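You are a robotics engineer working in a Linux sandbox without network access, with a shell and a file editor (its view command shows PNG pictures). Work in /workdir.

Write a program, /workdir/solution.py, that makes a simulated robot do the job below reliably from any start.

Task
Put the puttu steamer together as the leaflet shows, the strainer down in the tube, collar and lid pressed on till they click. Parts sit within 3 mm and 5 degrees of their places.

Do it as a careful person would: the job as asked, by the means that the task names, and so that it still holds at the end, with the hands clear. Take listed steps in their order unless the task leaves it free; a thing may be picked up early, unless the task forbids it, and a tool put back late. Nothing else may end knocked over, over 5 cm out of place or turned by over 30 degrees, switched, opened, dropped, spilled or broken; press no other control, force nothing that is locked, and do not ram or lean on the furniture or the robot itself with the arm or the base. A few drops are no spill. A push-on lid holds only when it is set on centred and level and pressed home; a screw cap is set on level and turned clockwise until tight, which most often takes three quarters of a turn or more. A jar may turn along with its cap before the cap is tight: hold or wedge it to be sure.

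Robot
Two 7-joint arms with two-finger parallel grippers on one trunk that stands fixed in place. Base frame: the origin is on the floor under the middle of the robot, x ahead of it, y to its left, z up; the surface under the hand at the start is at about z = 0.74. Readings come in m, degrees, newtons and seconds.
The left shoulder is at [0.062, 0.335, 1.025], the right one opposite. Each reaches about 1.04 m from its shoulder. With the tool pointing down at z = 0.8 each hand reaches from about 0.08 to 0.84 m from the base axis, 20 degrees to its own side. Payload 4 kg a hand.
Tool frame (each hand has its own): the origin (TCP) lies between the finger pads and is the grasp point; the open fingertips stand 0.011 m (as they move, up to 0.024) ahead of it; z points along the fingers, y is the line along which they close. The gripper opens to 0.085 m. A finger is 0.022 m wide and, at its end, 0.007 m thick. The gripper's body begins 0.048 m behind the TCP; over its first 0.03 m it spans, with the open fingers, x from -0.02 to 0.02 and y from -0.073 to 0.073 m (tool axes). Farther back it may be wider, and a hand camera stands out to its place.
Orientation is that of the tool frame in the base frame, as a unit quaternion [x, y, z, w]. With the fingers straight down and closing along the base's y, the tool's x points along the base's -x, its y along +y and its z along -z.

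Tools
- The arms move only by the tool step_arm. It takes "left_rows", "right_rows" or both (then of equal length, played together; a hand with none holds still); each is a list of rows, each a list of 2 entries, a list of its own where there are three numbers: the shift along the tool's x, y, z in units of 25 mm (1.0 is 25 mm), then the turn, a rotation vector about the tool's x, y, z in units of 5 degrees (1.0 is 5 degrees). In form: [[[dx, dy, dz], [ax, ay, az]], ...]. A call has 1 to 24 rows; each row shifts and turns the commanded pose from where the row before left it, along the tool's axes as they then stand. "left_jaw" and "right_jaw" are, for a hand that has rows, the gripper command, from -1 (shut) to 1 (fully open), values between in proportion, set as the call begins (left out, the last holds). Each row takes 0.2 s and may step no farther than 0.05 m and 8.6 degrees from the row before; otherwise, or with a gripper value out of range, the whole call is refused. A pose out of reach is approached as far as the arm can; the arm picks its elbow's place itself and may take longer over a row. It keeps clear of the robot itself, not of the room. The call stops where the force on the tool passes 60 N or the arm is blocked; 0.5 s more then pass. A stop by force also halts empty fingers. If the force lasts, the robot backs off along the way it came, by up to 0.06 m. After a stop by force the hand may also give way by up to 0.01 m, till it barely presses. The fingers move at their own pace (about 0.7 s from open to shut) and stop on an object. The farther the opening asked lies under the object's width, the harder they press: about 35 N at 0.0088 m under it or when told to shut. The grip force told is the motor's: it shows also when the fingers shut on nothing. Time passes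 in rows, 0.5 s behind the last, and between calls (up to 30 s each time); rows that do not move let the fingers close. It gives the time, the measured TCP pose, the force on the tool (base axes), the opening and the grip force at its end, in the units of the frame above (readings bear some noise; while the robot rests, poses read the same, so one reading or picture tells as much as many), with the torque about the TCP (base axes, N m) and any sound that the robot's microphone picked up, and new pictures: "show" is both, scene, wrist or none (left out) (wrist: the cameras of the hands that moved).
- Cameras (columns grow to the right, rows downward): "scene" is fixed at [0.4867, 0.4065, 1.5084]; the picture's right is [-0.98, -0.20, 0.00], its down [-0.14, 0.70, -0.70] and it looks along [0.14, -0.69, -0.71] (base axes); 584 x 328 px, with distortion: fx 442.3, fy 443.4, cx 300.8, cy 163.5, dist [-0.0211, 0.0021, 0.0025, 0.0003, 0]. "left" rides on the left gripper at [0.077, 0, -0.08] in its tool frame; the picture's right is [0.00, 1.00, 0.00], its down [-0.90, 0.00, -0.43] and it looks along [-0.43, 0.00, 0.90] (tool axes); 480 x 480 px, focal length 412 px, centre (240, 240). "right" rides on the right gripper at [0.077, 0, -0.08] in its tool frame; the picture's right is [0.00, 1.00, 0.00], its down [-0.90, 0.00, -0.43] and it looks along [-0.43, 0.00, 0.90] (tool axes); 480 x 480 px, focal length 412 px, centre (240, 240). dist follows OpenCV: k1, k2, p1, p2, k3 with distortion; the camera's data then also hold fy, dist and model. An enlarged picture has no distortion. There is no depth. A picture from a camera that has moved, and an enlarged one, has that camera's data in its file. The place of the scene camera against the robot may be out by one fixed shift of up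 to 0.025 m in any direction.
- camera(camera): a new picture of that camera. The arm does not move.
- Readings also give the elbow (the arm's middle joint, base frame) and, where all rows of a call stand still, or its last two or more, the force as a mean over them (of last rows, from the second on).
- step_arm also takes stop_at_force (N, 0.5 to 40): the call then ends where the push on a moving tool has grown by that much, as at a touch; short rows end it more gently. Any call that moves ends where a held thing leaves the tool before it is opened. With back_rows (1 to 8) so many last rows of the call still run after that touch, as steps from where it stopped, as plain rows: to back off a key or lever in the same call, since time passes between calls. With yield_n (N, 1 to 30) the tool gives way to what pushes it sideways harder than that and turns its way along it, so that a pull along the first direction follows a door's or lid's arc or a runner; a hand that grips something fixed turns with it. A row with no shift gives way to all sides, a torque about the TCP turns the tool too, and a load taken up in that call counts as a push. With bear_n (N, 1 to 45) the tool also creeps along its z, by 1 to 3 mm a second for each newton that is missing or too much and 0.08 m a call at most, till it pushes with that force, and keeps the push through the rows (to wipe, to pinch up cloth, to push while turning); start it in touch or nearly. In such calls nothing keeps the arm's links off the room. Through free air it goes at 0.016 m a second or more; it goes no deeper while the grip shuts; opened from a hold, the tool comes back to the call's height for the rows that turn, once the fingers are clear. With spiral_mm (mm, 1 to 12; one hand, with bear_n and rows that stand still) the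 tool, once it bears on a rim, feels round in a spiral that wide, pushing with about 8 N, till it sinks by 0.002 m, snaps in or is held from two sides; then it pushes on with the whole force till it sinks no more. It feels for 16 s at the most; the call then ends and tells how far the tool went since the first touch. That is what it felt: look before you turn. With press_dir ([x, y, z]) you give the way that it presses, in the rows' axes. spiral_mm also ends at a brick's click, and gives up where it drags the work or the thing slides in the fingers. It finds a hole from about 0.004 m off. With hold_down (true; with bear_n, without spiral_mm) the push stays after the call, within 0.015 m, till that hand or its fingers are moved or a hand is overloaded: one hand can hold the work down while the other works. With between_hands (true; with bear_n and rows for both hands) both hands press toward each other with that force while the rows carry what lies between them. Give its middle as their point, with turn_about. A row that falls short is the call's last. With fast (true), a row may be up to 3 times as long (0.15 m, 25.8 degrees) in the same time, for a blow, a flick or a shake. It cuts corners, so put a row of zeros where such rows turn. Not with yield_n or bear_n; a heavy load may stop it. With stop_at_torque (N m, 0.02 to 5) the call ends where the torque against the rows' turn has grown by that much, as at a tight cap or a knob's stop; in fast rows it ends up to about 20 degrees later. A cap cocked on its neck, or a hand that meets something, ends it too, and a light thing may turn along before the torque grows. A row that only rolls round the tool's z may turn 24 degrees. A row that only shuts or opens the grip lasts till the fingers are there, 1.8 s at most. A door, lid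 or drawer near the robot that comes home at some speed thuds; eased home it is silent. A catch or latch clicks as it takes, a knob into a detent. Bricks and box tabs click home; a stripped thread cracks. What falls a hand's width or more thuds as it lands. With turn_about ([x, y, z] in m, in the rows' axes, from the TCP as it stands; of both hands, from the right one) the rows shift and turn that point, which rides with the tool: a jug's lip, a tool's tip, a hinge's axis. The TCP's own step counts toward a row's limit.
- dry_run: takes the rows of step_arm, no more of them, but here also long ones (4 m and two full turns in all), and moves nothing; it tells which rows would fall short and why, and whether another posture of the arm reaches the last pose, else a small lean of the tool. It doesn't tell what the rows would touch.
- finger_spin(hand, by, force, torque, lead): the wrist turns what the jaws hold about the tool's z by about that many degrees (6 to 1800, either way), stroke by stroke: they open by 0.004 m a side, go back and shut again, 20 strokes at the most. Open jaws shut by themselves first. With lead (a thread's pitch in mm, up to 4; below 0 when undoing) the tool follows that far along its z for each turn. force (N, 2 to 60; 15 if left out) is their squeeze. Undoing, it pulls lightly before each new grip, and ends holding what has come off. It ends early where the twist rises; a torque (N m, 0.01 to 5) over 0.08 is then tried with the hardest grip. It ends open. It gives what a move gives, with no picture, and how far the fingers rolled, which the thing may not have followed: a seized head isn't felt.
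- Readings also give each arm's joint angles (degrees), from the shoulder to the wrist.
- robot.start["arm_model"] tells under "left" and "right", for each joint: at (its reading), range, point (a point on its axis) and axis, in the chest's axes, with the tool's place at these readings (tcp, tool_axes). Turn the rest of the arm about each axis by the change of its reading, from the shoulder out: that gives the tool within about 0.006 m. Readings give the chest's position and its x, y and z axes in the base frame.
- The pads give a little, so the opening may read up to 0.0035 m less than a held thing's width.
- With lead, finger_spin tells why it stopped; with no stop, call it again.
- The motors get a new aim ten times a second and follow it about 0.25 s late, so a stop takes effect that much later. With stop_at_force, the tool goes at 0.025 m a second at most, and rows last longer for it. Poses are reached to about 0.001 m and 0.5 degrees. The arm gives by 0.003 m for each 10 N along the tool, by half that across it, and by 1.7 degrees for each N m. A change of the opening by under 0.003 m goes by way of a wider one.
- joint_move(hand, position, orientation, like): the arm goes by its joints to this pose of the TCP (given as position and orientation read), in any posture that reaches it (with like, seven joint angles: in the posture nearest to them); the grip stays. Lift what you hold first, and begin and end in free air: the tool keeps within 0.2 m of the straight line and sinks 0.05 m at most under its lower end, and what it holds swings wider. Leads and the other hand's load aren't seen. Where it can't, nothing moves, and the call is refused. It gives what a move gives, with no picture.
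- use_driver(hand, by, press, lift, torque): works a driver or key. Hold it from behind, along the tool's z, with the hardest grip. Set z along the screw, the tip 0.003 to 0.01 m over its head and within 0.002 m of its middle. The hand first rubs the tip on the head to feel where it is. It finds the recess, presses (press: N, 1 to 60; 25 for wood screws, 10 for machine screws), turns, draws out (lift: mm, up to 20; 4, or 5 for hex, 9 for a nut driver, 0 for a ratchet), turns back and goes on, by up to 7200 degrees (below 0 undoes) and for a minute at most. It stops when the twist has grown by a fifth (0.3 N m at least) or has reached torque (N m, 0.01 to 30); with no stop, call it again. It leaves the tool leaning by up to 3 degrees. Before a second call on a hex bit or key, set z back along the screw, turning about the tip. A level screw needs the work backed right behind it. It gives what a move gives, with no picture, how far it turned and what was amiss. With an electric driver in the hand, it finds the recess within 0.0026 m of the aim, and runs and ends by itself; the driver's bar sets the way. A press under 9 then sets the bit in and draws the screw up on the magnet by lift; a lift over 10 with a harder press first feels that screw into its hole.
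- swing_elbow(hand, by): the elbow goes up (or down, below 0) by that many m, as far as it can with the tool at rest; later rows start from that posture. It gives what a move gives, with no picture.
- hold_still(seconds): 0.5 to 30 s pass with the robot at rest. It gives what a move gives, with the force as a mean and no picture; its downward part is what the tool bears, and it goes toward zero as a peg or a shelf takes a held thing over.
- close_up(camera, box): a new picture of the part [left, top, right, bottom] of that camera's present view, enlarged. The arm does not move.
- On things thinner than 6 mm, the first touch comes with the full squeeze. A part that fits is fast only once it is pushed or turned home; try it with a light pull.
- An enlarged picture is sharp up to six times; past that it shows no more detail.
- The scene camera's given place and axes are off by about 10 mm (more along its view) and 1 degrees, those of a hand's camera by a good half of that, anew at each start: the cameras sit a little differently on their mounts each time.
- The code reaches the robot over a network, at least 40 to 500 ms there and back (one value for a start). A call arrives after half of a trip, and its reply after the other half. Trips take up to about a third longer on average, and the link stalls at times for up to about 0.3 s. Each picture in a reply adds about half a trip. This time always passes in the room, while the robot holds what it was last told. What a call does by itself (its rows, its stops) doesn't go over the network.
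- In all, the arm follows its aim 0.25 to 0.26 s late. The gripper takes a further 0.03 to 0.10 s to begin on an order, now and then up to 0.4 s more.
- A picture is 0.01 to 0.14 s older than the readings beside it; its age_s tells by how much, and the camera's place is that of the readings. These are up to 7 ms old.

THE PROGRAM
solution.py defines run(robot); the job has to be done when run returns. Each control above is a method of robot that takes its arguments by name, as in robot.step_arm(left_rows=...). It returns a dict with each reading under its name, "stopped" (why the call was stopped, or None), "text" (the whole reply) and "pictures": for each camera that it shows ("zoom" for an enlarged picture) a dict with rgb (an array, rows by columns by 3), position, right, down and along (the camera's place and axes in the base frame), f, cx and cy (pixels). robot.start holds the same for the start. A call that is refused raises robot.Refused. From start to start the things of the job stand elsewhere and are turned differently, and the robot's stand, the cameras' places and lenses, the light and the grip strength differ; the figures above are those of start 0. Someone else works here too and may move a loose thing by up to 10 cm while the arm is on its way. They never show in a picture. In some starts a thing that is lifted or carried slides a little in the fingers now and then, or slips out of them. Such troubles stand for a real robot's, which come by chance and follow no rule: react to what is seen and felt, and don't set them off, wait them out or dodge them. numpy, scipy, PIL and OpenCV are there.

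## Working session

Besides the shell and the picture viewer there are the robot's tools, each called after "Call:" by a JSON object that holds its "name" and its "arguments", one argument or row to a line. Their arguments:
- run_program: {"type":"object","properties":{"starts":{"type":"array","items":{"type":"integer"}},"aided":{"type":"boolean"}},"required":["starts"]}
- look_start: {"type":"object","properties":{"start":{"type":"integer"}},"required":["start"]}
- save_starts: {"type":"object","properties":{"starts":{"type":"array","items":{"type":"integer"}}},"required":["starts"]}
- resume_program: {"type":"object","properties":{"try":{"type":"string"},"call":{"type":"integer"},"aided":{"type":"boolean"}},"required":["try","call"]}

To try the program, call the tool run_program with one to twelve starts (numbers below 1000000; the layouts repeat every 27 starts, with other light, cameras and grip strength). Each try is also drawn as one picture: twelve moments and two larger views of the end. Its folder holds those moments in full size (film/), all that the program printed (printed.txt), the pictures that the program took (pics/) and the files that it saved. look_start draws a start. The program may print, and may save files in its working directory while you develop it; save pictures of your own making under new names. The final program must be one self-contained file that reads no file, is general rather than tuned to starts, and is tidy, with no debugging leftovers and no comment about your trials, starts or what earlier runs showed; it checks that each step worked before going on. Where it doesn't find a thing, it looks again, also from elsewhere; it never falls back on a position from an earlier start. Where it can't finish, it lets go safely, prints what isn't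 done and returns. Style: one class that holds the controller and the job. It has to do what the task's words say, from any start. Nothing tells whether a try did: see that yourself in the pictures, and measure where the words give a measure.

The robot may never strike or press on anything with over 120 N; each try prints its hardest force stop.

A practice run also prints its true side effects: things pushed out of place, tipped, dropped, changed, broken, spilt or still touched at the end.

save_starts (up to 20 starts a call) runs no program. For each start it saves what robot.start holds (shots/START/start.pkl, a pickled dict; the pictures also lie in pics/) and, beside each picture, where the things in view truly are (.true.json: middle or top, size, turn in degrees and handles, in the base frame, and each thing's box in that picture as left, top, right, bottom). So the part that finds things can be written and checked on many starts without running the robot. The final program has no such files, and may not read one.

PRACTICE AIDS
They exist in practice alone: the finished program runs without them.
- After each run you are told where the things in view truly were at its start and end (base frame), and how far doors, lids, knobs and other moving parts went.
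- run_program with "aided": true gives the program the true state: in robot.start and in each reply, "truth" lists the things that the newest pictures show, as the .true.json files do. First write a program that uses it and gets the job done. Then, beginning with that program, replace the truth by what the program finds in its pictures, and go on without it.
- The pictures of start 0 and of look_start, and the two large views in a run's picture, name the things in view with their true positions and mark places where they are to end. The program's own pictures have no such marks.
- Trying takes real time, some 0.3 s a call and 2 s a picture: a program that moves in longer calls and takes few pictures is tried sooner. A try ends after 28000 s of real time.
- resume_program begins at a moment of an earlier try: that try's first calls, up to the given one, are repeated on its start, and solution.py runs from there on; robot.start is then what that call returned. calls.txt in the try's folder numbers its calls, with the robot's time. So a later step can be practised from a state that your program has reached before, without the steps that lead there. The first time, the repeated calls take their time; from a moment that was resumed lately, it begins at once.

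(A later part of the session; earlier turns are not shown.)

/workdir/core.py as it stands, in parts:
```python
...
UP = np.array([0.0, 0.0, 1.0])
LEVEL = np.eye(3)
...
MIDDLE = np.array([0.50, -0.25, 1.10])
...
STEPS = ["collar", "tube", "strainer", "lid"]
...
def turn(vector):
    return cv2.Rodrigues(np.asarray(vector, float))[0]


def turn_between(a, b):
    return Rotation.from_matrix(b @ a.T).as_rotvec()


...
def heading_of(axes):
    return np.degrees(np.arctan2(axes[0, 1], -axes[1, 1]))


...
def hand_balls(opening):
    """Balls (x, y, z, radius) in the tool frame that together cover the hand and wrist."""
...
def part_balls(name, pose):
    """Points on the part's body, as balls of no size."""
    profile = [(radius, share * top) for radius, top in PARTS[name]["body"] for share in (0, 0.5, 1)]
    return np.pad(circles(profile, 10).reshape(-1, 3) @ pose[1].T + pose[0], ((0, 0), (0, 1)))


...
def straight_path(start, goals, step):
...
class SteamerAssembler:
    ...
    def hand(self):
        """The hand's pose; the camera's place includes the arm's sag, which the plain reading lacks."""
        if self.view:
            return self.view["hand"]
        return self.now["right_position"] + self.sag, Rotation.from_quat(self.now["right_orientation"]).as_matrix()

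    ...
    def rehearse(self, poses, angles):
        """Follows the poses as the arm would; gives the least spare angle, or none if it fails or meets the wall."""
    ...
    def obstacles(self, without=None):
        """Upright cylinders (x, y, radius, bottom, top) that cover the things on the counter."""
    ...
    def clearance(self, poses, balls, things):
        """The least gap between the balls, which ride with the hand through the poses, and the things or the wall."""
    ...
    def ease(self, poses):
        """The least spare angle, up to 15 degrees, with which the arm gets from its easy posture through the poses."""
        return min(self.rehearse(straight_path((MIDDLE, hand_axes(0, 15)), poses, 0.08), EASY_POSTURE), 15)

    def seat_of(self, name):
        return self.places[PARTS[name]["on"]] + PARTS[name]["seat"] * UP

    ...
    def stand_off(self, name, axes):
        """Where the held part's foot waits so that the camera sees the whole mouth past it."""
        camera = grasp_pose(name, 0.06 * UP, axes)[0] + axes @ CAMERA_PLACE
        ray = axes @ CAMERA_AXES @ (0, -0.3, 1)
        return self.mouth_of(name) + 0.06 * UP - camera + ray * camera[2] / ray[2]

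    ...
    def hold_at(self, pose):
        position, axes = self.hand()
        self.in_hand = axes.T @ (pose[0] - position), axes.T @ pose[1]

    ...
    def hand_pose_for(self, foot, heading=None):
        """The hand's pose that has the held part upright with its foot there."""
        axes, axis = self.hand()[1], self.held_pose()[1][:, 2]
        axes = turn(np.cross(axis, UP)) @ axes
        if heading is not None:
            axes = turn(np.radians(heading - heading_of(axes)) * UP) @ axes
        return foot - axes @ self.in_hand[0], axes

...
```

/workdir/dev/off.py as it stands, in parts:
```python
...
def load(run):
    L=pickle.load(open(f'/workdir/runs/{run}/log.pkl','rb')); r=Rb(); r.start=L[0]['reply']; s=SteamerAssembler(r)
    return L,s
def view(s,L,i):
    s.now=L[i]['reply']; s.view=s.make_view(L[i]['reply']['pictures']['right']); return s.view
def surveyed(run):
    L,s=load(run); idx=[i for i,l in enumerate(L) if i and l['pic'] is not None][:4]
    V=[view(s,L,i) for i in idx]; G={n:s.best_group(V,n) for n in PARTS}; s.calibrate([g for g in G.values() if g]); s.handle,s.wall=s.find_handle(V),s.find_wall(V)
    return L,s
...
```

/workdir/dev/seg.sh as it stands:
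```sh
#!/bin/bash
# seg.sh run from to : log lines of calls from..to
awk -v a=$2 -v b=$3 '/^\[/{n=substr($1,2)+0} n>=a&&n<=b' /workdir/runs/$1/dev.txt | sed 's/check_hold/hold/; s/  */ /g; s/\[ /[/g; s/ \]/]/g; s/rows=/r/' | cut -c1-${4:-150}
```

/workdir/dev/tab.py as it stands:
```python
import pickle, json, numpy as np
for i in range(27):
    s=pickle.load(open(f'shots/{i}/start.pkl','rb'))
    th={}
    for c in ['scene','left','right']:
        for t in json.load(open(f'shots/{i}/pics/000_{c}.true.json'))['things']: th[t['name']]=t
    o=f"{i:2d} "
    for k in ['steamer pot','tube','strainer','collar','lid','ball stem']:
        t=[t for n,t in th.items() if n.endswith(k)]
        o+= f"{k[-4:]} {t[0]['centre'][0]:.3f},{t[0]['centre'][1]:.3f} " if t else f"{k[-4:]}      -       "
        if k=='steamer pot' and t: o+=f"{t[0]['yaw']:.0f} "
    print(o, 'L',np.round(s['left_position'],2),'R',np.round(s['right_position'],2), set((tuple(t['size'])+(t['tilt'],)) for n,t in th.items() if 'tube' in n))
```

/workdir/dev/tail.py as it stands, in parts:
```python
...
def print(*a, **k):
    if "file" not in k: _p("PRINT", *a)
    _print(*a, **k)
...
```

```bash
cd /workdir; sed -n 318,570p core.py
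```

```text
            lost, self.held = self.held, None
            raise Setback(f"the {lost} slipped out of the fingers")
        return self.now["stopped"]

    def hand(self):
        """The hand's pose; the camera's place includes the arm's sag, which the plain reading lacks."""
        if self.view:
            return self.view["hand"]
        return self.now["right_position"] + self.sag, Rotation.from_quat(self.now["right_orientation"]).as_matrix()

    def move(self, *goals, step=0.04, look=True, **options):
        """Goes through the goals on straight lines; returns whether a touch that was asked for ended the move."""
        rows = rows_along(straight_path(self.hand(), goals, step)) + [STILL] * (2 if look else 0)
        for first in range(0, len(rows), 24):
            show = "wrist" if look and first + 24 >= len(rows) else "none"
            stopped = self.call("step_arm", right_rows=rows[first:first + 24], show=show, **options)
            if stopped and "stop_at_force" not in options:
                raise Setback(f"the arm was {stopped}")
            if stopped:
                return True
        return False

    def shift(self, by, **options):
        position, axes = self.hand()
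        return self.move((position + by, axes), **options)

    def set_fingers(self, opening, look=False):
        self.call("step_arm", right_rows=[STILL] * 3, right_jaw=jaw_for(opening), show="wrist" if look else "none")

    def look(self):
        if not self.view:
            self.call("step_arm", right_rows=[STILL], show="wrist")
        return self.view

    # ---- planning ----

    def forward(self, angles):
        rotation, shift, pivots, hinges = LEVEL, np.zeros(3), np.empty((7, 3)), np.empty((7, 3))
        for i, angle in enumerate(np.radians(angles - self.model_angles)):
            pivots[i], hinges[i] = rotation @ self.pivots[i] + shift, rotation @ self.hinges[i]
            rotation = rotation @ turn(self.hinges[i] * angle)
            shift = pivots[i] - rotation @ self.pivots[i]
        return rotation @ self.model_pose[0] + shift, rotation @ self.model_pose[1], pivots, hinges

    def rehearse(self, poses, angles):
        """Follows the poses as the arm would; gives the least spare angle, or none if it fails or meets the wall."""
        spare, angles = np.inf, np.array(angles, float)
        for position, axes in poses:
            for _ in range(10):
                p, a, pivots, hinges = self.forward(angles)
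                error = np.r_[position - p, 0.3 * cv2.Rodrigues(axes @ a.T)[0].ravel()]
                if error @ error < 1e-6:
                    break
                jacobian = np.r_[np.cross(hinges, p - pivots).T, 0.3 * hinges.T]
                angles = angles + np.degrees(jacobian.T @ np.linalg.solve(jacobian @ jacobian.T + 1e-4 * np.eye(6), error))
            else:
                return 0
            if pivots[2:6, 1].min() < self.wall + 0.075:
                return 0
            spare = min(spare, (angles - self.limits[:, 0]).min(), (self.limits[:, 1] - angles).min(),
                        angles[3] - 12, abs(angles[5]) - 10)
        return spare

    def obstacles(self, without=None):
        """Upright cylinders (x, y, radius, bottom, top) that cover the things on the counter."""
        things = [(*foot[:2], radius, foot[2], foot[2] + top) for name, foot in self.places.items() if name != without
                  for radius, top in PARTS[name]["body"]]
        for out, height in zip(np.linspace(0.08, 0.172, 10), np.linspace(0.071, 0.092, 10)):
            x, y, z = self.places["pot"] + self.handle * out + height * UP
            things.append((x, y, 0.012, z - 0.013, z + 0.008))
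        return np.array(things)

    def clearance(self, poses, balls, things):
        """The least gap between the balls, which ride with the hand through the poses, and the things or the wall."""
        positions, axes = np.array([p for p, _ in poses]), np.array([a for _, a in poses])
        centres = positions[:, None] + balls[:, :3] @ axes.transpose(0, 2, 1)
        side = np.linalg.norm(centres[:, :, None, :2] - things[:, :2], axis=3) - things[:, 2]
        over = np.maximum(centres[:, :, None, 2] - things[:, 4], things[:, 3] - centres[:, :, None, 2])
        gaps = np.where((side > 0) & (over > 0), np.hypot(side, over), np.maximum(side, over)).min(2)
        return (np.minimum(gaps, centres[..., 1] - self.wall) - balls[:, 3]).min()

    def route(self, goal, opening):
        """Waypoints to the goal that keep the arm, the hand and its load clear of everything, or None."""
        start, things, balls = self.hand(), self.obstacles(without=self.held), hand_balls(opening)
        if self.held:
            balls = np.r_[balls, part_balls(self.held, self.in_hand)]
        needed = min(0.025, self.clearance([start], balls, things) - 0.002, self.clearance([goal], balls, things) - 0.002)
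        spin, lowest = turn_between(start[1], goal[1]), max(start[0][2], goal[0][2])
        ahead = turn(-np.radians(heading_of(goal[1])) * UP) @ goal[1]
        for z in lowest + np.arange(0, 0.25, 0.03):
            def via(share):
                return np.r_[(start[0] + (goal[0] - start[0]) * share)[:2], z], turn(spin * share) @ start[1]
            middle = (np.r_[MIDDLE[:2], z], ahead)
            for waypoints in ([via(0), via(1)], [via(0.4), via(1)], [via(0), via(0.6)], [via(0.4), via(0.6)],
                              [via(0), middle, via(1)], [middle, via(1)], [middle]):
                if self.clearance(straight_path(start, waypoints + [goal], 0.015), balls, things) < needed:
                    continue
                if self.rehearse(straight_path(start, waypoints + [goal], 0.05), self.now["right_joint angles"]) > 3:
                    return waypoints + [goal]
        return None

    def travel(self, goal, opening=None):
        """Goes to the goal round all obstacles and sets the fingers on the way."""
        widest = max(self.now["right_width"], opening or 0)
        waypoints = self.route(goal, widest)
        if waypoints is None:
            self.call("swing_elbow", hand="right", by=0.15)
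            waypoints = self.route(goal, widest)
        if waypoints is None:
            raise Setback("the arm has no free way")
        self.move(*waypoints, **({} if opening is None else {"right_jaw": jaw_for(opening)}))

    def ease(self, poses):
        """The least spare angle, up to 15 degrees, with which the arm gets from its easy posture through the poses."""
        return min(self.rehearse(straight_path((MIDDLE, hand_axes(0, 15)), poses, 0.08), EASY_POSTURE), 15)

    def seat_of(self, name):
        return self.places[PARTS[name]["on"]] + PARTS[name]["seat"] * UP

    def mouth_of(self, name):
        base = PARTS[name]["on"]
        return self.places[base] + height_of(base) * UP

    def stand_off(self, name, axes):
        """Where the held part's foot waits so that the camera sees the whole mouth past it."""
        camera = grasp_pose(name, 0.06 * UP, axes)[0] + axes @ CAMERA_PLACE
        ray = axes @ CAMERA_AXES @ (0, -0.3, 1)
        return self.mouth_of(name) + 0.06 * UP - camera + ray * camera[2] / ray[2]

    def best_heading(self, lean, way_for):
        """The heading at the pot that is easiest on the arm for the poses that way_for(axes) gives, and its ease."""
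        outward = self.places["pot"] - self.pivots[1]
        best = (-np.inf, 0)
        for heading in np.degrees(np.arctan2(outward[1], outward[0])) + np.array([0, -25, 25, -50, 50, -75, 75]):
            way = way_for(hand_axes(heading, lean))
            if best[0] < 15 and self.clearance(way, hand_balls(FULL_OPENING)[:6], self.obstacles()) > 0.005:
                best = max(best, (self.ease(way), heading), key=lambda option: option[0])
        return best

    def plan(self, name):
        """Picks the hand's axes and way in for taking the part, and its heading for setting it in with the same lean."""
        part, foot = PARTS[name], self.places[name]
        things, options = self.obstacles(without=name), []
        for lean in range(0, part["leans"] + 1, 5):
            set_ease, set_heading = self.best_heading(lean, lambda axes: [
                grasp_pose(name, place, axes) for place in (self.stand_off(name, axes), self.mouth_of(name), self.seat_of(name))])
            for heading in range(-135, 136, 15) if set_ease > 3 else ():
                position, axes = grasp_pose(name, foot, hand_axes(heading, lean))
                for slant in {0, lean, lean + 20}:
                    back = -hand_axes(heading, slant)[:, 2]
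                    way = straight_path((position + 0.085 * back, axes), [(position, axes)], 0.01)
                    gap = self.clearance(way, hand_balls(part["opening"]), things)
                    load_gap = self.clearance(way[:-1], part_balls(name, (axes.T @ (foot - position), axes.T)), things)
                    merit = 1500 * min(gap, 0.02) + 500 * min(load_gap, 0.01) + 2 * set_ease
                    merit -= 20 * abs(lean - 10) / part["leans"] + 0.04 * abs(heading) + 0.1 * slant
                    if gap > 0.001 and load_gap > -0.003:
                        options.append((merit, [way[0], way[-1]], (axes, back, set_heading)))
        best = (-np.inf, None)
        for merit, way, choice in sorted(options, key=lambda option: -option[0]):
            ease = self.ease(way) if merit + 30 > best[0] else 0
            if ease > 3 and merit + 2 * ease > best[0]:
                best = (merit + 2 * ease, choice)
        if best[1] is None:
            raise Setback(f"there is no safe way to take the {name}")
        return best[1]

    # ---- seeing ----

    def make_view(self, picture):
        rgb = picture["rgb"].astype(np.float32)
        brightness = rgb.sum(2)
        neutral = np.median(rgb[brightness <= np.median(brightness)], 0).clip(1)
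        rgb *= neutral.mean() / neutral
        axes = Rotation.from_matrix(np.column_stack([picture[key] for key in ("right", "down", "along")])).as_matrix()
        tool_axes = axes @ CAMERA_AXES.T
        view = dict(told=(np.array(picture["position"]), axes), f=picture["f"], rgb=rgb,
                    centre=np.array([picture["cx"], picture["cy"]]) - 0.5,
                    hand=(picture["position"] - tool_axes @ CAMERA_PLACE, tool_axes),
                    grey=cv2.GaussianBlur(16 * np.sqrt(rgb.mean(2)), (0, 0), 0.7),
                    red=cv2.GaussianBlur(rgb[..., 0] - rgb[..., 1:].max(2), (0, 0), 0.7),
                    free=np.pad(np.ones(np.subtract(brightness.shape, 8), np.uint8), 4))
        self.correct(view)
        half, tip = self.now["right_width"] / 2, fingertip(self.now["right_width"]) + 0.002
        finger = np.array([(0.013, half - 0.002, tip), (0.013, half + 0.010, tip), (0.013, half - 0.002, -0.05),
                           (0.020, half + 0.030, -0.03), (0.020, half + 0.030, -0.05)])
        for side in (-1, 1):
            blank_out(view, np.r_[finger * (1, side, 1), finger * (-1, side, 1)] @ tool_axes.T + view["hand"][0])
        return view

    def correct(self, view):
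        place, axes = view["told"]
        view["place"], view["axes"] = place + axes @ self.mount_error[:3], axes @ turn(self.mount_error[3:])

    def level_of(self, name):
        return self.seat_of(name)[2] if name in self.done else self.counter

    def best_group(self, views, name):
        """The sightings of the part, one a view, that agree best on a place."""
        seen = [sightings(view, name, self.level_of(name), view["place"] + 0.4 * view["axes"][:, 2], 0.32) for view in views]
        groups = [[next(iter(near)) for near in ([f for f in fits if np.linalg.norm(f["pose"][0] - seed["pose"][0]) < 0.025]
                                                 for fits in seen) if near] for fits in seen for seed in fits]
        return max(groups, key=lambda group: sum(f["merits"].sum() - 1 for f in group), default=[])

    def calibrate(self, groups):
        """Finds the camera's mounting error and the counter's height that make all views of each part agree."""
        start = np.r_[np.zeros(6), 0.74, np.ravel([np.mean([f["pose"][0][:2] for f in group], 0) for group in groups])]
        prior = 1 / np.r_[[0.004] * 3, [0.007] * 3, 0.001, [1.0] * 2 * len(groups)] ** 2 * 20
        x = start.copy()
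        for softness in (8, 4, 2, 1, 1, 0.7, 0.7):
            matrix, vector = np.diag(prior), prior * (start - x)
            for i, group in enumerate(groups):
                for found in group:
                    view = found["view"]
                    self.correct(view)
                    distance, change, points = misfit(view, found["traced"], (np.r_[x[7 + 2 * i:9 + 2 * i], x[6]], LEVEL))
                    jacobian = np.zeros((len(distance), len(x)))
                    jacobian[:, :3] = -change @ view["axes"]
                    jacobian[:, 3:6] = -np.cross(points - view["place"], change) @ view["axes"]
                    jacobian[:, 6], jacobian[:, 7 + 2 * i:9 + 2 * i] = change[:, 2], change[:, :2]
                    weighted = jacobian.T / (1 + (distance / softness) ** 2)
                    matrix, vector = matrix + weighted @ jacobian, vector + weighted @ distance
            x += np.linalg.solve(matrix, vector)
            self.mount_error, self.counter = x[:6].copy(), x[6]
        for i, group in enumerate(groups):
            self.places[group[0]["name"]] = np.r_[x[7 + 2 * i:9 + 2 * i], x[6]]

    def find_handle(self, views):
        """The direction of the pot's handle, from its two long edges."""
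        angle = np.radians(np.arange(0, 360, 0.5))
        way = np.column_stack([np.cos(angle), np.sin(angle), 0 * angle])[:, None]
        spine = self.places["pot"] + way * np.linspace(0.085, 0.172, 24)[:, None] + np.outer(np.linspace(0.072, 0.092, 24), UP)
        score = 0
        for view in views:
            for side in (-0.01, 0.01):
                pixels = project(view, spine + side * np.cross(UP, way))
                normals = (pixels[:, -1:] - pixels[:, :1])[..., ::-1] * (1, -1)
                normals /= np.linalg.norm(normals, axis=2, keepdims=True)
                score += (edge_merit(view["grey"], pixels, normals, 0) * (sample(view["free"], pixels) > 0)).mean(1)
        return way[np.argmax(score), 0]

    def find_wall(self, views):
        """The y of the bright wall that ends the dark counter on the right."""
        ys = np.arange(-0.35, -0.75, -0.002)
        x, y = np.meshgrid(np.arange(0.35, 0.8, 0.005), ys)
        strips = []
        for view in views:
            pixels = project(view, np.dstack([x, y, np.full_like(x, self.counter)]))
            strips.append(np.ma.array(sample(view["grey"], pixels), mask=sample(view["free"], pixels) == 0))
        profile = np.ma.median(np.ma.hstack(strips), 1).filled(np.inf)
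        return ys[np.argmax(np.r_[profile[:-1] > 1.25 * np.median(profile[:30]), True])] + 0.012

    def get_ready(self):
        """Takes the left hand out of the way and turns the right one round, away from the wall."""
```

```bash
cd /workdir; python3 dev/sum.py 014; python3 dev/tab.py | head -40
```

```text
0 BAD |COL-60/25 v in2.3 18:snap |TUB0/10 v in-0.2 |STR0/10 in1.0 |LID60/10 53:!the arm has no free way v 65:search |LID60/10 72:!the arm has no free way v 84:search |LID60/10 90:!the arm has no free way v 102:search |LID60/10 109:!the arm has no free way v 121:search |LID60/10 127:!the arm has no free way v 133:!not done: ['lid']
2 OK  |COL15/10 v in8.0 19:snap |TUB0/10 v in0.5 |STR0/10 in-1.5 |LID15/10 60:pop v in-0.3 61:snap, snap
4 BAD |COL0/5 18:snap v in1.1 |TUB0/15 v v v v in0.4 |STR0/10 51:!the arm has no free way v 63:search |STR0/10 70:!the arm has no free way v 82:search |STR0/10 89:!the arm has no free way v 101:search |STR0/10 108:!the arm has no free way v 120:search |STR0/10 126:!the arm has no free way v 138:search |STR0/10 144:!the arm has no free way v 150:!not done: ['strainer', 'lid']
5 OK  |COL90/10 v in6.8 24:snap |TUB15/15 v v in0.4 |STR0/10 in-0.2 |LID0/10 68:pop v in0.5 69:snap, snap
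6 OK  |COL0/10 v v v v v v v v 52:!the collar does not go in v 60:search |COL0/10 v v v v v v v v 105:!the collar does not go in v 113:search |COL0/10 v v v 136:snap v in3.0 |TUB0/10 v in2.0 |STR0/10 153:loc-str-None 160:search |STR0/10 161:loc-str-None 168:search |STR0/10 171:loc-str-None in-0.7 |LID0/10 192:pop v in0.9 193:snap 195:nothome(c1) v press-6.8 198:nothome(c1) v press-6.5 201:nothome(c1) v press-6.9 204:nothome(c1) 204:!the lid is not home 213:!the lid was not found 222:!the lid was not found 224:!not done: ['lid']
7 OK  |COL-75/10 v in6.8 19:snap |TUB0/10 v in1.3 |STR0/10 46:pop in-0.9 |LID-30/15 58:pop v in-0.9 59:snap 60:snap 61:nothome(c1) 63:pop v 64:snap press-1.2 65:nothome(c1) 67:pop v 68:snap press-1.0 69:nothome(c1) 71:pop v 73:snap press-1.2 73:nothome(c1) 73:!the lid is not home 82:!the lid was not found 91:!the lid was not found 100:!the lid was not found 109:!the lid was not found 111:!not done: ['lid']
9 BAD |COL-120/10 17:snap v in-0.2 |TUB0/10 v v v in1.3 |STR0/10 v in-0.8 |LID0/10 56:!the lid slipped out of the fingers 57:!, line 335, in move
10 OK  |COL-45/10 17:snap v in-0.2 |TUB0/10 v in1.6 |STR0/10 in-1.2 |LID-60/10 v 56:!the lid does not go in v 64:search |LID-60/10 66:loc-lid-69.2 |LID-60/10 67:loc-lid-23.2 |LID-45/10 77:pop v in0.5 78:snap, snap
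 0  pot 0.662,-0.197 -96 tube 0.701,-0.034 iner 0.553,-0.022 llar 0.609,-0.411 lid 0.777,-0.360 stem 0.624,0.068  L [0.45 0.09 1.09] R [ 0.5  -0.35  1.04] {(0.058, 0.058, 0.155, 0)}
 1  pot 0.622,-0.192 -91 tube 0.441,-0.133 iner 0.551,-0.018 llar 0.732,-0.413 lid 0.561,-0.349 stem 0.574,0.068  L [0.54 0.01 1.08] R [ 0.31 -0.34  1.04] {(0.058, 0.058, 0.155, 0)}
 2  pot 0.635,-0.259 -89 tube 0.623,-0.058 iner 0.528,-0.081 llar 0.484,-0.434 lid 0.704,-0.414 stem 0.624,0.018  L [0.54 0.06 1.11] R [ 0.32 -0.33  1.04] {(0.058, 0.058, 0.155, 0)}
 3  pot 0.683,-0.287 -87 tube 0.763,-0.127 iner 0.500,-0.179 llar 0.458,-0.392 lid 0.612,-0.443 stem 0.624,-0.032  L [ 0.38 -0.01  1.05] R [ 0.46 -0.42  1.11] {(0.058, 0.058, 0.155, 0)}
 4  pot 0.681,-0.191 -94 tube 0.758,-0.038 iner 0.671,-0.020 llar 0.477,-0.289 lid 0.723,-0.370 stem 0.674,0.068  L [0.45 0.08 1.1 ] R [ 0.44 -0.32  1.08] {(0.058, 0.058, 0.155, 0)}
 5  pot 0.639,-0.168 -92 tube 0.748,-0.022 iner 0.421,-0.067 llar 0.395,-0.331 lid 0.661,-0.373 stem 0.574,0.068  L [0.38 0.01 1.03] R [ 0.44 -0.41  1.07] {(0.058, 0.058, 0.155, 0)}
 6  pot 0.635,-0.254 -90 tube 0.407,-0.350 iner 0.711,-0.115 llar 0.533,-0.443 lid 0.688,-0.440 stem 0.574,0.018  L [ 0.37 -0.04  1.05] R [ 0.27 -0.37  1.06] {(0.058, 0.058, 0.155, 0)}
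 7  pot 0.680,-0.244 -100 tube 0.717,-0.072 iner 0.474,-0.123 llar 0.444,-0.319 lid 0.663,-0.461 stem 0.624,0.018  L [0.38 0.01 1.13] R [ 0.46 -0.42  1.02] {(0.058, 0.058, 0.155, 0)}
 8  pot 0.656,-0.316 -88 tube 0.681,-0.135 iner 0.588,-0.118 llar 0.491,-0.110 lid 0.806,-0.479 stem 0.624,-0.032  L [0.37 0.03 1.03] R [ 0.42 -0.46  1.07] {(0.058, 0.058, 0.155, 0)}
 9  pot 0.639,-0.202 -89 tube 0.611,-0.043 iner 0.466,-0.096 llar 0.343,-0.263 lid 0.573,-0.375 stem 0.574,0.068  L [0.54 0.04 1.09] R [ 0.43 -0.33  1.11] {(0.058, 0.058, 0.155, 0)}
10  pot 0.625,-0.197 -92 tube 0.660,-0.037 iner 0.335,-0.125 llar 0.516,-0.393 lid 0.432,-0.259 stem 0.574,0.068  L [0.54 0.02 1.07] R [ 0.48 -0.41  1.05] {(0.058, 0.058, 0.155, 0)}
11  pot 0.598,-0.194 -86 tube 0.407,-0.004 iner 0.584,-0.025 llar 0.400,-0.370 lid 0.623,-0.377 stem 0.574,0.068  L [0.38 0.02 1.13] R [ 0.49 -0.4   1.05] {(0.058, 0.058, 0.155, 0)}
12  pot 0.624,-0.200 -86 tube 0.691,-0.055 iner 0.561,-0.026 llar 0.369,-0.268 lid 0.400,-0.125 stem 0.574,0.068  L [0.45 0.08 1.11] R [ 0.5  -0.34  1.08] {(0.058, 0.058, 0.155, 0)}
13  pot 0.592,-0.164 -180 tube 0.407,-0.080 iner 0.529,0.004 llar 0.406,-0.307 lid 0.621,-0.348 stem 0.574,0.068  L [0.38 0.01 1.12] R [ 0.45 -0.42  1.12] {(0.058, 0.058, 0.155, 0)}
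14  pot 0.719,-0.187 -94 tube 0.729,-0.016 iner 0.585,-0.007 llar 0.462,-0.187 lid 0.607,-0.416 stem 0.674,0.068  L [0.54 0.05 1.07] R [ 0.47 -0.42  1.11] {(0.058, 0.058, 0.155, 0)}
15  pot 0.602,-0.181 -90 tube 0.631,-0.024 iner 0.398,-0.036 llar 0.669,-0.358 lid 0.440,-0.396 stem 0.574,0.068  L [0.45 0.07 1.1 ] R [ 0.49 -0.39  1.09] {(0.058, 0.058, 0.155, 0)}
16  pot 0.608,-0.241 -90 tube 0.569,-0.092 iner 0.483,0.000 llar 0.391,-0.245 lid 0.489,-0.446 stem 0.574,0.018  L [0.54 0.05 1.07] R [ 0.48 -0.4   1.1 ] {(0.058, 0.058, 0.155, 0)}
17  pot 0.608,-0.191 -90 tube 0.618,-0.035 iner 0.395,-0.098 llar 0.491,-0.347 lid 0.613,-0.359 stem 0.574,0.068  L [0.38 0.01 1.12] R [ 0.32 -0.33  1.04] {(0.058, 0.058, 0.155, 0)}
18  pot 0.469,-0.129 83 tube 0.706,-0.162 iner 0.497,-0.412 llar 0.482,-0.299 lid 0.687,-0.267 stem 0.574,0.068  L [ 0.54 -0.01  1.08] R [ 0.41 -0.41  1.12] {(0.058, 0.058, 0.155, 0)}
19  pot 0.636,-0.265 -95 tube 0.655,-0.095 iner 0.508,-0.116 llar 0.426,-0.427 lid 0.558,-0.433 stem 0.574,0.018  L [0.54 0.03 1.07] R [ 0.43 -0.45  1.12] {(0.058, 0.058, 0.155, 0)}
20  pot 0.713,-0.190 -88 tube 0.671,-0.007 iner 0.513,-0.196 llar 0.586,-0.375 lid 0.703,-0.407 stem 0.674,0.068  L [0.54 0.05 1.08] R [ 0.5  -0.37  1.1 ] {(0.058, 0.058, 0.155, 0)}
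21  pot 0.634,-0.219 -90 tube 0.427,-0.111 iner 0.478,-0.022 llar 0.449,-0.349 lid 0.637,-0.035 stem      -        L [0.48 0.55 1.03] R [ 0.44 -0.4   1.06] {(0.058, 0.058, 0.155, 0)}
22  pot 0.733,-0.225 -93 tube 0.582,-0.025 iner 0.516,-0.187 llar 0.507,-0.335 lid 0.814,-0.039 stem 0.674,0.068  L [0.45 0.08 1.04] R [ 0.4  -0.36  1.11] {(0.058, 0.058, 0.155, 0)}
23  pot 0.596,-0.182 -91 tube 0.714,-0.018 iner 0.579,-0.030 llar 0.513,-0.390 lid 0.626,-0.419 stem 0.574,0.068  L [0.46 0.07 1.09] R [ 0.33 -0.32  1.09] {(0.058, 0.058, 0.155, 0)}
24  pot 0.628,-0.161 -90 tube 0.667,-0.015 iner 0.377,-0.077 llar 0.425,-0.345 lid 0.584,-0.391 stem 0.574,0.068  L [ 0.38 -0.    1.03] R [ 0.46 -0.42  1.08] {(0.058, 0.058, 0.155, 0)}
25  pot 0.641,-0.180 -90 tube 0.607,-0.025 iner 0.400,0.010 llar 0.526,-0.353 lid 0.687,-0.378 stem 0.574,0.068  L [0.38 0.01 1.03] R [ 0.51 -0.37  1.06] {(0.058, 0.058, 0.155, 0)}
26  pot 0.617,-0.226 -94 tube 0.610,-0.064 iner 0.425,-0.060 llar 0.412,-0.274 lid 0.640,-0.402 stem 0.574,0.068  L [ 0.54 -0.02  1.06] R [ 0.46 -0.42  1.07] {(0.058, 0.058, 0.155, 0)}
```

```bash
cd /workdir; sed -n 285,322p core.py; dev/seg.sh 014_start0 44 56 220; dev/seg.sh 014_start4 42 53 220
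```

```text
    def __init__(self, robot):
        self.robot = robot
        self.now = robot.start
        model = robot.start["arm_model"]["right"]
        chest, chest_axes = np.array(robot.start["chest position"]), np.array(robot.start["chest axes"])
        self.model_angles, self.limits = np.array(model["at"]), np.array(model["range"])
        self.pivots, self.hinges = np.array(model["point"]) @ chest_axes + chest, np.array(model["axis"]) @ chest_axes
        self.model_pose = (np.array(model["tcp"]) @ chest_axes + chest,
                           Rotation.from_matrix((np.array(model["tool_axes"]) @ chest_axes).T).as_matrix())
        self.mount_error = np.zeros(6)
        self.sag = np.zeros(3)
        self.counter = 0.74
        self.wall = self.pivots[1, 1] - 0.165
        self.handle = None
        self.view = None
        self.places = {}
        self.held = None
        self.in_hand = None
        self.clicks = 0
        self.done = []

    # ---- moving ----

    def call(self, control, **arguments):
        """Works a control and takes in its readings, sounds and picture; returns why it was stopped, if it was."""
        self.now = getattr(self.robot, control)(**arguments)
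        heard = self.now.get("heard", "")
        self.clicks += heard.count("snap") - heard.count("pop")
        self.view = None
        if "right" in self.now["pictures"]:
            self.view = self.make_view(self.now["pictures"]["right"])
            self.sag = self.view["hand"][0] - self.now["right_position"]
        if self.held and self.now["right_width"] < PARTS[self.held]["width"] - 0.006:
            lost, self.held = self.held, None
            raise Setback(f"the {lost} slipped out of the fingers")
        return self.now["stopped"]

    def hand(self):
[44] t=119.5 r24 saf=3 p=[625.6 -171.2 1004.] F=[0. -0.7 0.2] w=13.6 STOP touch 24
[45] t=120.3 r1 p=[625.6 -171.2 1004.] F=[1.1 0.3 -0.1] w=13.6 
 hold [-23.6 0.8 133.8] foot [624.5 -170.4 866.8] tilt 0.5 | err [0. 0.4 -0.2] tt 1 m [7 5] sh [100 53] 
 lower_in strainer short 1.0 
[46] t=122.0 r3 jaw=-0.54 p=[625.6 -171.3 1004.] F=[1.1 -0.1 0.2] w=19.7 
[47] t=123.6 r5 p=[623.9 -170.2 1049.6] F=[-0.2 -0.2 -0.2] w=19.7 
 is_home strainer True clicks 1 short 1.0 d=[3.8 1.5 6.] foot [628.1 -170.7 871.8] tilt 1.3 | err [2.8 1.3 5.8] tt 0 m [10 80] sh [100 100] 
 plan lid heading 60 lean 10 slant 0 set 16 (1.9s)
[48] t=128.9 r12 jaw=0.18 p=[777.1 -364.5 875.8] F=[-0.4 -0.2 -0.6] w=50.3 
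 travel q=[-4. 65. 15. 29. -23. 84. 72.] elbow y -0.3565 
 locate lid off 1.1 foot [776.7 -359.8 740.7] tilt 0.0 | err [-0.3 0.2 1.2] tt 0 
[49] t=130.7 r4 p=[776.5 -362.8 817.2] F=[0.3 0.1 -0.3] w=50.3 
 locate lid off 0.7 foot [776.4 -360.5 739.7] tilt 0.0 | err [-0.6 -0.5 0.2] tt 0 
[50] t=133.6 r9 saf=4 p=[775.1 -361.7 788.4] F=[0.3 -0.3 -0.2] w=50.3 
 locate lid off 0.4 foot [776.1 -360.7 738.9] tilt 0.0 | err [-0.9 -0.7 -0.6] tt 0 
[51] t=135.7 r3 jaw=-1.0 p=[775.2 -361.7 788.7] F=[0.4 0.2 0.2] w=22.6 
 hold [-7.3 0.1 46.8] foot [775.9 -360.2 739.7] tilt 1.6 | err [-0.2 -0.8 -0.8] tt 0 m [91 65] sh [55 57] 
[52] t=137.6 r6 p=[775.9 -360.3 840.4] F=[0.9 -0.2 -0.6] w=22.6 
 hold [-7.2 0.1 46.8] foot [776.6 -358.8 791.5] tilt 1.7 | err [-0.5 -1.4 -0.] tt 0 m [86 46] sh [55 57] 
[53] t=139.3 swing_elbow by=0.15 p=[775.8 -360.3 840.1] F=[0. 0.5 -0.2] w=22.6 right hand out of reach, approached as far as the arm can: row 1
PRINT the arm has no free way
[54] t=142.1 r5 p=[772.9 -361.9 828.8] F=[-0.6 0. -0.3] w=22.6 
 travel q=[-2. 66. 14. 37. -21. 75. 72.] elbow y -0.3491 
 hold [-7.2 0.2 46.8] foot [773.4 -361.5 779.7] tilt 0.3 | err [-0.7 -0.5 -0.8] tt 2 m [87 43] sh [55 57] 
[55] t=146.0 r19 saf=3 p=[777.2 -361.7 789.1] F=[-0.6 -0.3 0.4] w=22.6 STOP touch 16
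[56] t=147.5 r3 jaw=-0.28 p=[776.2 -361.2 789.4] F=[0.7 0.4 -1.] w=30.4 
[42] t=100.9 r4 p=[637.9 -170. 1014.4] F=[0.9 0.2 -2.1] w=57.8 
 hold [-36.4 0.8 143.8] foot [641.4 -167.8 865.3] tilt 0.4 | err [0.2 -0.3 -0.2] tt 0 m [98 94] sh [39 46] 
[43] t=103.5 r12 saf=3 p=[638.3 -169.9 993.7] F=[0.6 -0.6 0.1] w=57.8 STOP touch 9 
 hold [-36.7 0.8 143.8] foot [641.9 -168.3 844.4] tilt 0.2 | err [-0.4 0.7 -0.1] tt 0 m [98 94] sh [39 46] 
 lower_in tube short 0.4 (1.5s)
[44] t=105.1 r3 jaw=0.65 p=[637.6 -169.3 993.8] F=[-0.9 -0.3 0.5] w=70.4 
[45] t=106.9 r6 p=[636.9 -170.8 1037.6] F=[0.2 -0.4 0.2] w=70.4 
 is_home tube True clicks 1 short 0.4 d=[-1.5 -0.4 0.3] foot [641.7 -168.9 844.3] tilt 0.3 | err [-0.2 0.5 -0.2] tt 0 m [95 85] sh [100 100] 
 plan strainer heading 0 lean 10 slant 0 set 16 
[46] t=112.5 r17 jaw=0.06 p=[669.5 -20.1 959.7] F=[-0.4 0.4 -0.3] w=45.2 
 travel q=[42. 53. 39. 46. -28. 79. -15.] elbow y -0.1084 
 locate strainer off 0.3 foot [671.6 -19.6 740.2] tilt 0.0 | err [0.6 0.4 0.2] tt 0 
[47] t=114.2 r4 p=[668.2 -20.3 901.7] F=[0. 0.8 1.6] w=45.2 
 locate strainer off 0.3 foot [671.4 -19.5 739.6] tilt 0.0 | err [0.4 0.5 -0.4] tt 0 
[48] t=117.0 r9 saf=4 p=[668.5 -18.9 873.9] F=[-0.8 -0.6 -0.8] w=45.2 
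 locate strainer off 0.1 foot [671.5 -19.5 739.6] tilt 0.0 | err [0.5 0.5 -0.4] tt 0 
[49] t=119.0 r3 jaw=-1.0 p=[668.3 -18.9 873.9] F=[0. -0.2 0.6] w=13.7 
 hold [-20.4 0.3 131.7] foot [671.3 -19.1 739.6] tilt 0.3 | err [0.2 0.2 -0.4] tt 0 m [96 63] sh [100 46] 
[50] t=121.0 r6 p=[667.2 -18.6 923.3] F=[0.7 -0.5 0.2] w=13.7 
 hold [-20.3 0.4 131.7] foot [670.3 -18.8 789.1] tilt 0.4 | err [0.3 0.6 0.1] tt 0 m [95 67] sh [100 46] 
[51] t=123.8 swing_elbow by=0.15 p=[667.4 -18.3 923.7] F=[-0.4 0. 0.6] w=13.7 right hand out of reach, approached as far as the arm can: row 1
PRINT the arm has no free way
[52] t=126.7 r5 p=[668.9 -20.8 913.9] F=[1.4 -0.9 -0.7] w=13.7 
 travel q=[38. 52. 23. 52. -15. 70. -21.] elbow y -0.1274 
 hold [-20.3 0.4 131.6] foot [671.8 -20.8 779.5] tilt 0.4 | err [-0.3 0.6 -0.5] tt 0 m [95 68] sh [100 46] 
[53] t=130.6 r18 saf=3 p=[669.7 -19.9 873.9] F=[-0.1 0.1 -0.6] w=13.7 STOP touch 16
```

```bash
cd /workdir/dev; cat > t11.py <<'EOF'
from off import *
import time
for run,i,name,hd,inh in [('014_start0',52,'lid',16,None),('014_start4',50,'strainer',16,None)]:
    L,s=surveyed(run)
    s.done=STEPS[:STEPS.index(name)]
    for n in s.done: s.places[n]=s.seat_of(n)
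    view(s,L,i-1); s.held=name; s.hold_at((s.places[name],LEVEL)); view(s,L,i)
    axes=s.hand_pose_for(0,hd)[1]; goal=s.hand_pose_for(s.stand_off(name,axes),hd)
    print(run,'start',s.hand()[0],'goal',goal[0],'ease',s.ease([goal]),'q',s.now['right_joint angles'],'wall',s.wall, 'shoulder',s.pivots[1])
    print(s.limits.T)
    start=s.hand(); things=s.obstacles(without=name); balls=np.r_[hand_balls(0.02),part_balls(name,s.in_hand)]
    print('clr',s.clearance([start],balls,things),s.clearance([goal],balls,things))
    spin=turn_between(start[1],goal[1]); ahead = turn(-np.radians(heading_of(goal[1])) * UP) @ goal[1]
    for z in goal[0][2]+np.array([0,.03,.06]):
        def via(share): return np.r_[(start[0] + (goal[0] - start[0]) * share)[:2], z], turn(spin * share) @ start[1]
        middle = (np.r_[MIDDLE[:2], z], ahead)
        print(z,[ (round(s.clearance(straight_path(start, w + [goal], 0.015), balls, things),3), round(s.rehearse(straight_path(start, w + [goal], 0.05), s.now["right_joint angles"]),1)) for w in ([via(0), via(1)], [via(0.4), via(1)], [via(0), via(0.6)], [via(0.4), via(0.6)],[via(0), middle, via(1)], [middle, via(1)], [middle])])
EOF
python3 t11.py 2>&1 | sed 's/np.float64//g'
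```

```text
014_start0 start [ 0.78 -0.36  0.84] goal [ 0.56 -0.19  1.11] ease 15 q [-2.9, 65.5, 13.8, 34.7, -22.4, 77.4, 72.3] wall -0.4860000000000001 shoulder [ 0.06 -0.33  1.02]
[[-175. -126. -175.    2. -175. -117. -175.]
 [ 175.  126.  175.  145.  175.  117.  175.]]
clr 0.030737840969296708 0.0600768651491209
1.1066063437712559 [((0.03), 0), ((0.015), (19.5)), ((0.03), 0), ((0.015), (19.5)), ((0.03), 0), ((0.013), (23.3)), ((0.013), (23.3))]
1.136606343771256 [((0.03), 0), ((0.016), (11.3)), ((0.03), 0), ((0.016), (11.3)), ((0.03), 0), ((0.013), (23.3)), ((0.013), (23.3))]
1.166606343771256 [((0.03), 0), ((0.017), 0), ((0.03), 0), ((0.017), 0), ((0.03), 0), ((0.014), (23.3)), ((0.014), (23.3))]
014_start4 start [ 0.67 -0.02  0.92] goal [ 0.58 -0.19  1.19] ease 15 q [43.5, 54.0, 39.1, 51.0, -28.3, 73.7, -14.5] wall -0.4880000000000001 shoulder [ 0.06 -0.33  1.02]
[[-175. -126. -175.    2. -175. -117. -175.]
 [ 175.  126.  175.  145.  175.  117.  175.]]
clr 0.05086725846116362 0.06091237493993945
1.192281278328106 [((0.051), 0), ((0.043), 0), ((0.051), 0), ((0.043), 0), ((0.051), 0), ((0.011), (17.0)), ((0.011), (17.0))]
1.222281278328106 [((0.051), 0), ((0.048), 0), ((0.051), 0), ((0.048), 0), ((0.051), 0), ((0.011), (9.8)), ((0.011), (17.0))]
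1.252281278328106 [((0.051), 0), ((0.048), 0), ((0.051), 0), ((0.048), 0), ((0.051), 0), ((0.011), (1.0)), ((0.011), (12.0))]
```

```bash
cd /workdir; python3 - <<'EOF'
import pickle,glob
for k in range(27):
    s=pickle.load(open(f'shots/{k}/start.pkl','rb')); p=s['pictures']['right']
    print(k,{a:b for a,b in p.items() if a not in('rgb','position','right','down','along')}, p['rgb'].shape)
EOF
dev/seg.sh 014_start6 1 26 200
```

```text
0 {'f': 412.2, 'cx': 240.0, 'cy': 240.0, 'age_s': 0.072} (480, 480, 3)
1 {'f': 412.2, 'cx': 240.0, 'cy': 240.0, 'age_s': 0.042} (480, 480, 3)
2 {'f': 412.2, 'cx': 240.0, 'cy': 240.0, 'age_s': 0.043} (480, 480, 3)
3 {'f': 412.2, 'cx': 240.0, 'cy': 240.0, 'age_s': 0.033} (480, 480, 3)
4 {'f': 412.2, 'cx': 240.0, 'cy': 240.0, 'age_s': 0.026} (480, 480, 3)
5 {'f': 412.2, 'cx': 240.0, 'cy': 240.0, 'age_s': 0.028} (480, 480, 3)
6 {'f': 412.2, 'cx': 240.0, 'cy': 240.0, 'age_s': 0.039} (480, 480, 3)
7 {'f': 412.2, 'cx': 240.0, 'cy': 240.0, 'age_s': 0.041} (480, 480, 3)
8 {'f': 412.2, 'cx': 240.0, 'cy': 240.0, 'age_s': 0.092} (480, 480, 3)
9 {'f': 412.2, 'cx': 240.0, 'cy': 240.0, 'age_s': 0.041} (480, 480, 3)
10 {'f': 412.2, 'cx': 240.0, 'cy': 240.0, 'age_s': 0.093} (480, 480, 3)
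11 {'f': 412.2, 'cx': 240.0, 'cy': 240.0, 'age_s': 0.106} (480, 480, 3)
12 {'f': 412.2, 'cx': 240.0, 'cy': 240.0, 'age_s': 0.117} (480, 480, 3)
13 {'f': 412.2, 'cx': 240.0, 'cy': 240.0, 'age_s': 0.022} (480, 480, 3)
14 {'f': 412.2, 'cx': 240.0, 'cy': 240.0, 'age_s': 0.029} (480, 480, 3)
15 {'f': 412.2, 'cx': 240.0, 'cy': 240.0, 'age_s': 0.087} (480, 480, 3)
16 {'f': 412.2, 'cx': 240.0, 'cy': 240.0, 'age_s': 0.133} (480, 480, 3)
17 {'f': 412.2, 'cx': 240.0, 'cy': 240.0, 'age_s': 0.049} (480, 480, 3)
18 {'f': 412.2, 'cx': 240.0, 'cy': 240.0, 'age_s': 0.073} (480, 480, 3)
19 {'f': 412.2, 'cx': 240.0, 'cy': 240.0, 'age_s': 0.096} (480, 480, 3)
20 {'f': 412.2, 'cx': 240.0, 'cy': 240.0, 'age_s': 0.035} (480, 480, 3)
21 {'f': 412.2, 'cx': 240.0, 'cy': 240.0, 'age_s': 0.045} (480, 480, 3)
22 {'f': 412.2, 'cx': 240.0, 'cy': 240.0, 'age_s': 0.121} (480, 480, 3)
23 {'f': 412.2, 'cx': 240.0, 'cy': 240.0, 'age_s': 0.115} (480, 480, 3)
24 {'f': 412.2, 'cx': 240.0, 'cy': 240.0, 'age_s': 0.016} (480, 480, 3)
25 {'f': 412.2, 'cx': 240.0, 'cy': 240.0, 'age_s': 0.037} (480, 480, 3)
26 {'f': 412.2, 'cx': 240.0, 'cy': 240.0, 'age_s': 0.04} (480, 480, 3)
[1] t=3.4 left_r11 p=[274.8 -368.3 1062.7] F=[-0.3 -0.5 -0.1] w=85.1 
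[2] t=8.9 r24 p=[489.6 -249.6 1094.5] F=[0.8 -1.3 -0.1] w=85.1 
[3] t=10.2 r3 p=[500.8 -250.3 1099.9] F=[-0.4 -0.3 0.1] w=85.1 
[4] t=19.1 joint_move position=[0.5, -0.25, 1.1] p=[500.1 -249.7 1099.5] F=[-1.2 -0.4 -0.3] w=85.1 
 get_ready None 
[5] t=20.4 r3 p=[500.3 -279.8 1099.9] F=[-0.4 1.6 -1.] w=85.1 
[6] t=23.1 r9 p=[557.5 -78.4 1102.1] F=[0.3 -0.6 -0.4] w=85.1 
[7] t=26.8 r14 p=[641.6 -301.7 1081.4] F=[1. 0. 0.3] w=85.1 
[8] t=29.5 r9 p=[449.7 -150.6 1081.3] F=[0.9 0.4 -0.4] w=85.1 
 survey mount [-2.8 -0.8 4.2] [-0.12, -0.76, 0.08] counter 0.7403 wall -0.538 handle -35
 pot foot [597.5 -236. 740.3] tilt 0.0 | err [1. -0. 0.3] tt 0
 collar foot [532. -443. 740.3] tilt 0.0 | err [-1. 0. 0.3] tt 0
 tube foot [404.7 -350.8 740.3] tilt 0.0 | err [-2.3 -0.8 0.8] tt 0
 strainer foot [710.7 -115.9 740.3] tilt 0.0 | err [-0.3 -0.9 0.3] tt 0
 lid foot [688.1 -440.4 740.3] tilt 0.0 | err [0.1 -0.4 0.8] tt 0 (7.6s)
 plan collar heading 0 lean 10 slant 0 set 10 (2.4s)
[9] t=44.0 r20 jaw=1.0 p=[528.1 -444.1 854.2] F=[0. 0.5 -0.5] w=85.1 
 travel q=[-2. 31. 20. 107. -23. 36. 37.] elbow y -0.3447 
 locate collar off 0.8 foot [532. -443.7 741.9] tilt 0.0 | err [-1. -0.7 1.9] tt 0 
[10] t=46.0 r4 p=[534.5 -441. 793.5] F=[-0.3 0.9 -0.1] w=85.1 
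 locate collar off 1.4 foot [531. -444.7 742.5] tilt 0.0 | err [-2. -1.7 2.5] tt 0 
[11] t=47.8 r3 p=[528.7 -444.7 788.6] F=[0. 0.1 0.1] w=85.1 
 locate collar off 2.1 foot [533.1 -444.6 744.5] tilt 0.0 | err [0.1 -1.6 4.5] tt 0 
[12] t=50.2 r6 saf=4 p=[531.1 -444.3 772.4] F=[-0.9 -0.6 -0.9] w=85.1 
 locate collar off 0.5 foot [532.6 -444.8 744.5] tilt 0.0 | err [-0.4 -1.8 4.5] tt 0 
[13] t=52.9 r3 jaw=-1.0 p=[531.2 -444.6 773.2] F=[-0.4 0.1 2.4] w=78.1 
 hold [-4. 1.6 27.5] foot [532.3 -446.4 744.2] tilt 1.3 | err [-0.4 -2.3 4.2] tt 0 m [95 78] sh [58 100] 
[14] t=55.0 r6 p=[532.8 -444.1 822.5] F=[-0.1 -0.5 -0.4] w=78.1 
 hold [-4. 1.7 27.5] foot [534.2 -445.9 793.5] tilt 1.8 | err [-0.4 -1.9 4.5] tt 0 m [97 91] sh [58 100] 
[15] t=58.1 r11 p=[527.9 -247.8 939.9] F=[-0.2 -0.1 -1.] w=78.1 
 travel q=[26. 22. 22. 103. -12. 45. 11.] elbow y -0.2654 
 hold [-3.6 1.5 26.8] foot [530.3 -249.2 912.] tilt 0.8 | err [0.1 -2.2 5.] tt 2 m [97 91] sh [56 100] 
 locate pot off 0.4 foot [597.3 -235.6 741.7] tilt 0.0 | err [0.8 0.4 1.7] tt 0 
[16] t=60.7 r7 p=[593.8 -232.1 894.3] F=[-0.6 -1.1 -0.2] w=78.1 
 hold [-4.2 1.5 27.8] foot [595.6 -233.4 865.2] tilt 0.8 | err [-0.2 -1.4 4.2] tt 1 m [98 90] sh [58 100] 
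[17] t=62.2 r3 p=[594.5 -233.5 884.6] F=[-0.4 0.1 -0.5] w=78.1 
 hold [-4.2 1.6 27.8] foot [596.9 -235.1 855.7] tilt 0.2 | err [-0.1 -2.1 3.7] tt 2 m [98 90] sh [59 100] 
[18] t=63.7 r10 saf=3 p=[594.5 -233.8 880.7] F=[0.2 -0.8 0.] w=78.1 STOP touch 3 
 hold [-4.3 1.6 27.8] foot [596.6 -235.2 851.8] tilt 0.5 | err [-0.3 -2.2 3.8] tt 2 m [98 90] sh [59 100] 
[19] t=65.2 r3 p=[596.5 -233.4 891.5] F=[0.2 0.7 -0.1] w=78.1 
[20] t=66.7 r3 p=[595.5 -234.5 895.7] F=[0.3 0.4 -0.6] w=78.1 
 hold [-4.2 1.6 27.8] foot [598.1 -236.1 866.7] tilt 0.3 | err [0.1 -2.1 3.7] tt 2 m [98 91] sh [59 100] 
[21] t=68.4 r4 p=[593.5 -234.5 883.8] F=[-0.2 0.5 -0.5] w=78.1 
 hold [-4.2 1.6 27.7] foot [595.8 -236.6 854.9] tilt 0.6 | err [-0.3 -1.5 3.9] tt 2 m [98 91] sh [59 100] 
[22] t=69.9 r3 p=[594.4 -235.3 884.7] F=[-0.1 0.3 -0.4] w=78.1 
 hold [-4.2 1.6 27.8] foot [596.3 -236.8 855.6] tilt 0.6 | err [-0.5 -1.8 3.6] tt 2 m [98 90] sh [58 100] 
[23] t=71.4 r3 p=[594.9 -233.3 885.2] F=[-0.6 0.2 -0.9] w=78.1 
 hold [-4.2 1.6 27.8] foot [597.2 -235. 856.2] tilt 0.1 | err [0.2 -2. 4.2] tt 2 m [98 90] sh [58 100] 
[24] t=72.9 r11 saf=3 p=[594.9 -233.3 881.1] F=[-1.1 -0.2 0.3] w=78.1 STOP touch 3 
 hold [-4.2 1.6 27.8] foot [597.1 -234.7 852.] tilt 0.2 | err [0.1 -1.7 4.] tt 2 m [98 90] sh [58 100] 
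[25] t=74.4 r3 p=[594.9 -232.2 890.6] F=[-0.7 -0.4 -0.2] w=78.1 
[26] t=75.9 r3 p=[596.8 -234.1 896.6] F=[0. 0.4 -0.8] w=78.1 
 hold [-4.1 1.5 27.8] foot [599.1 -235.5 867.2] tilt 0.3 | err [0. -1.5 4.2] tt 2 m [98 90] sh [58 100] 
```

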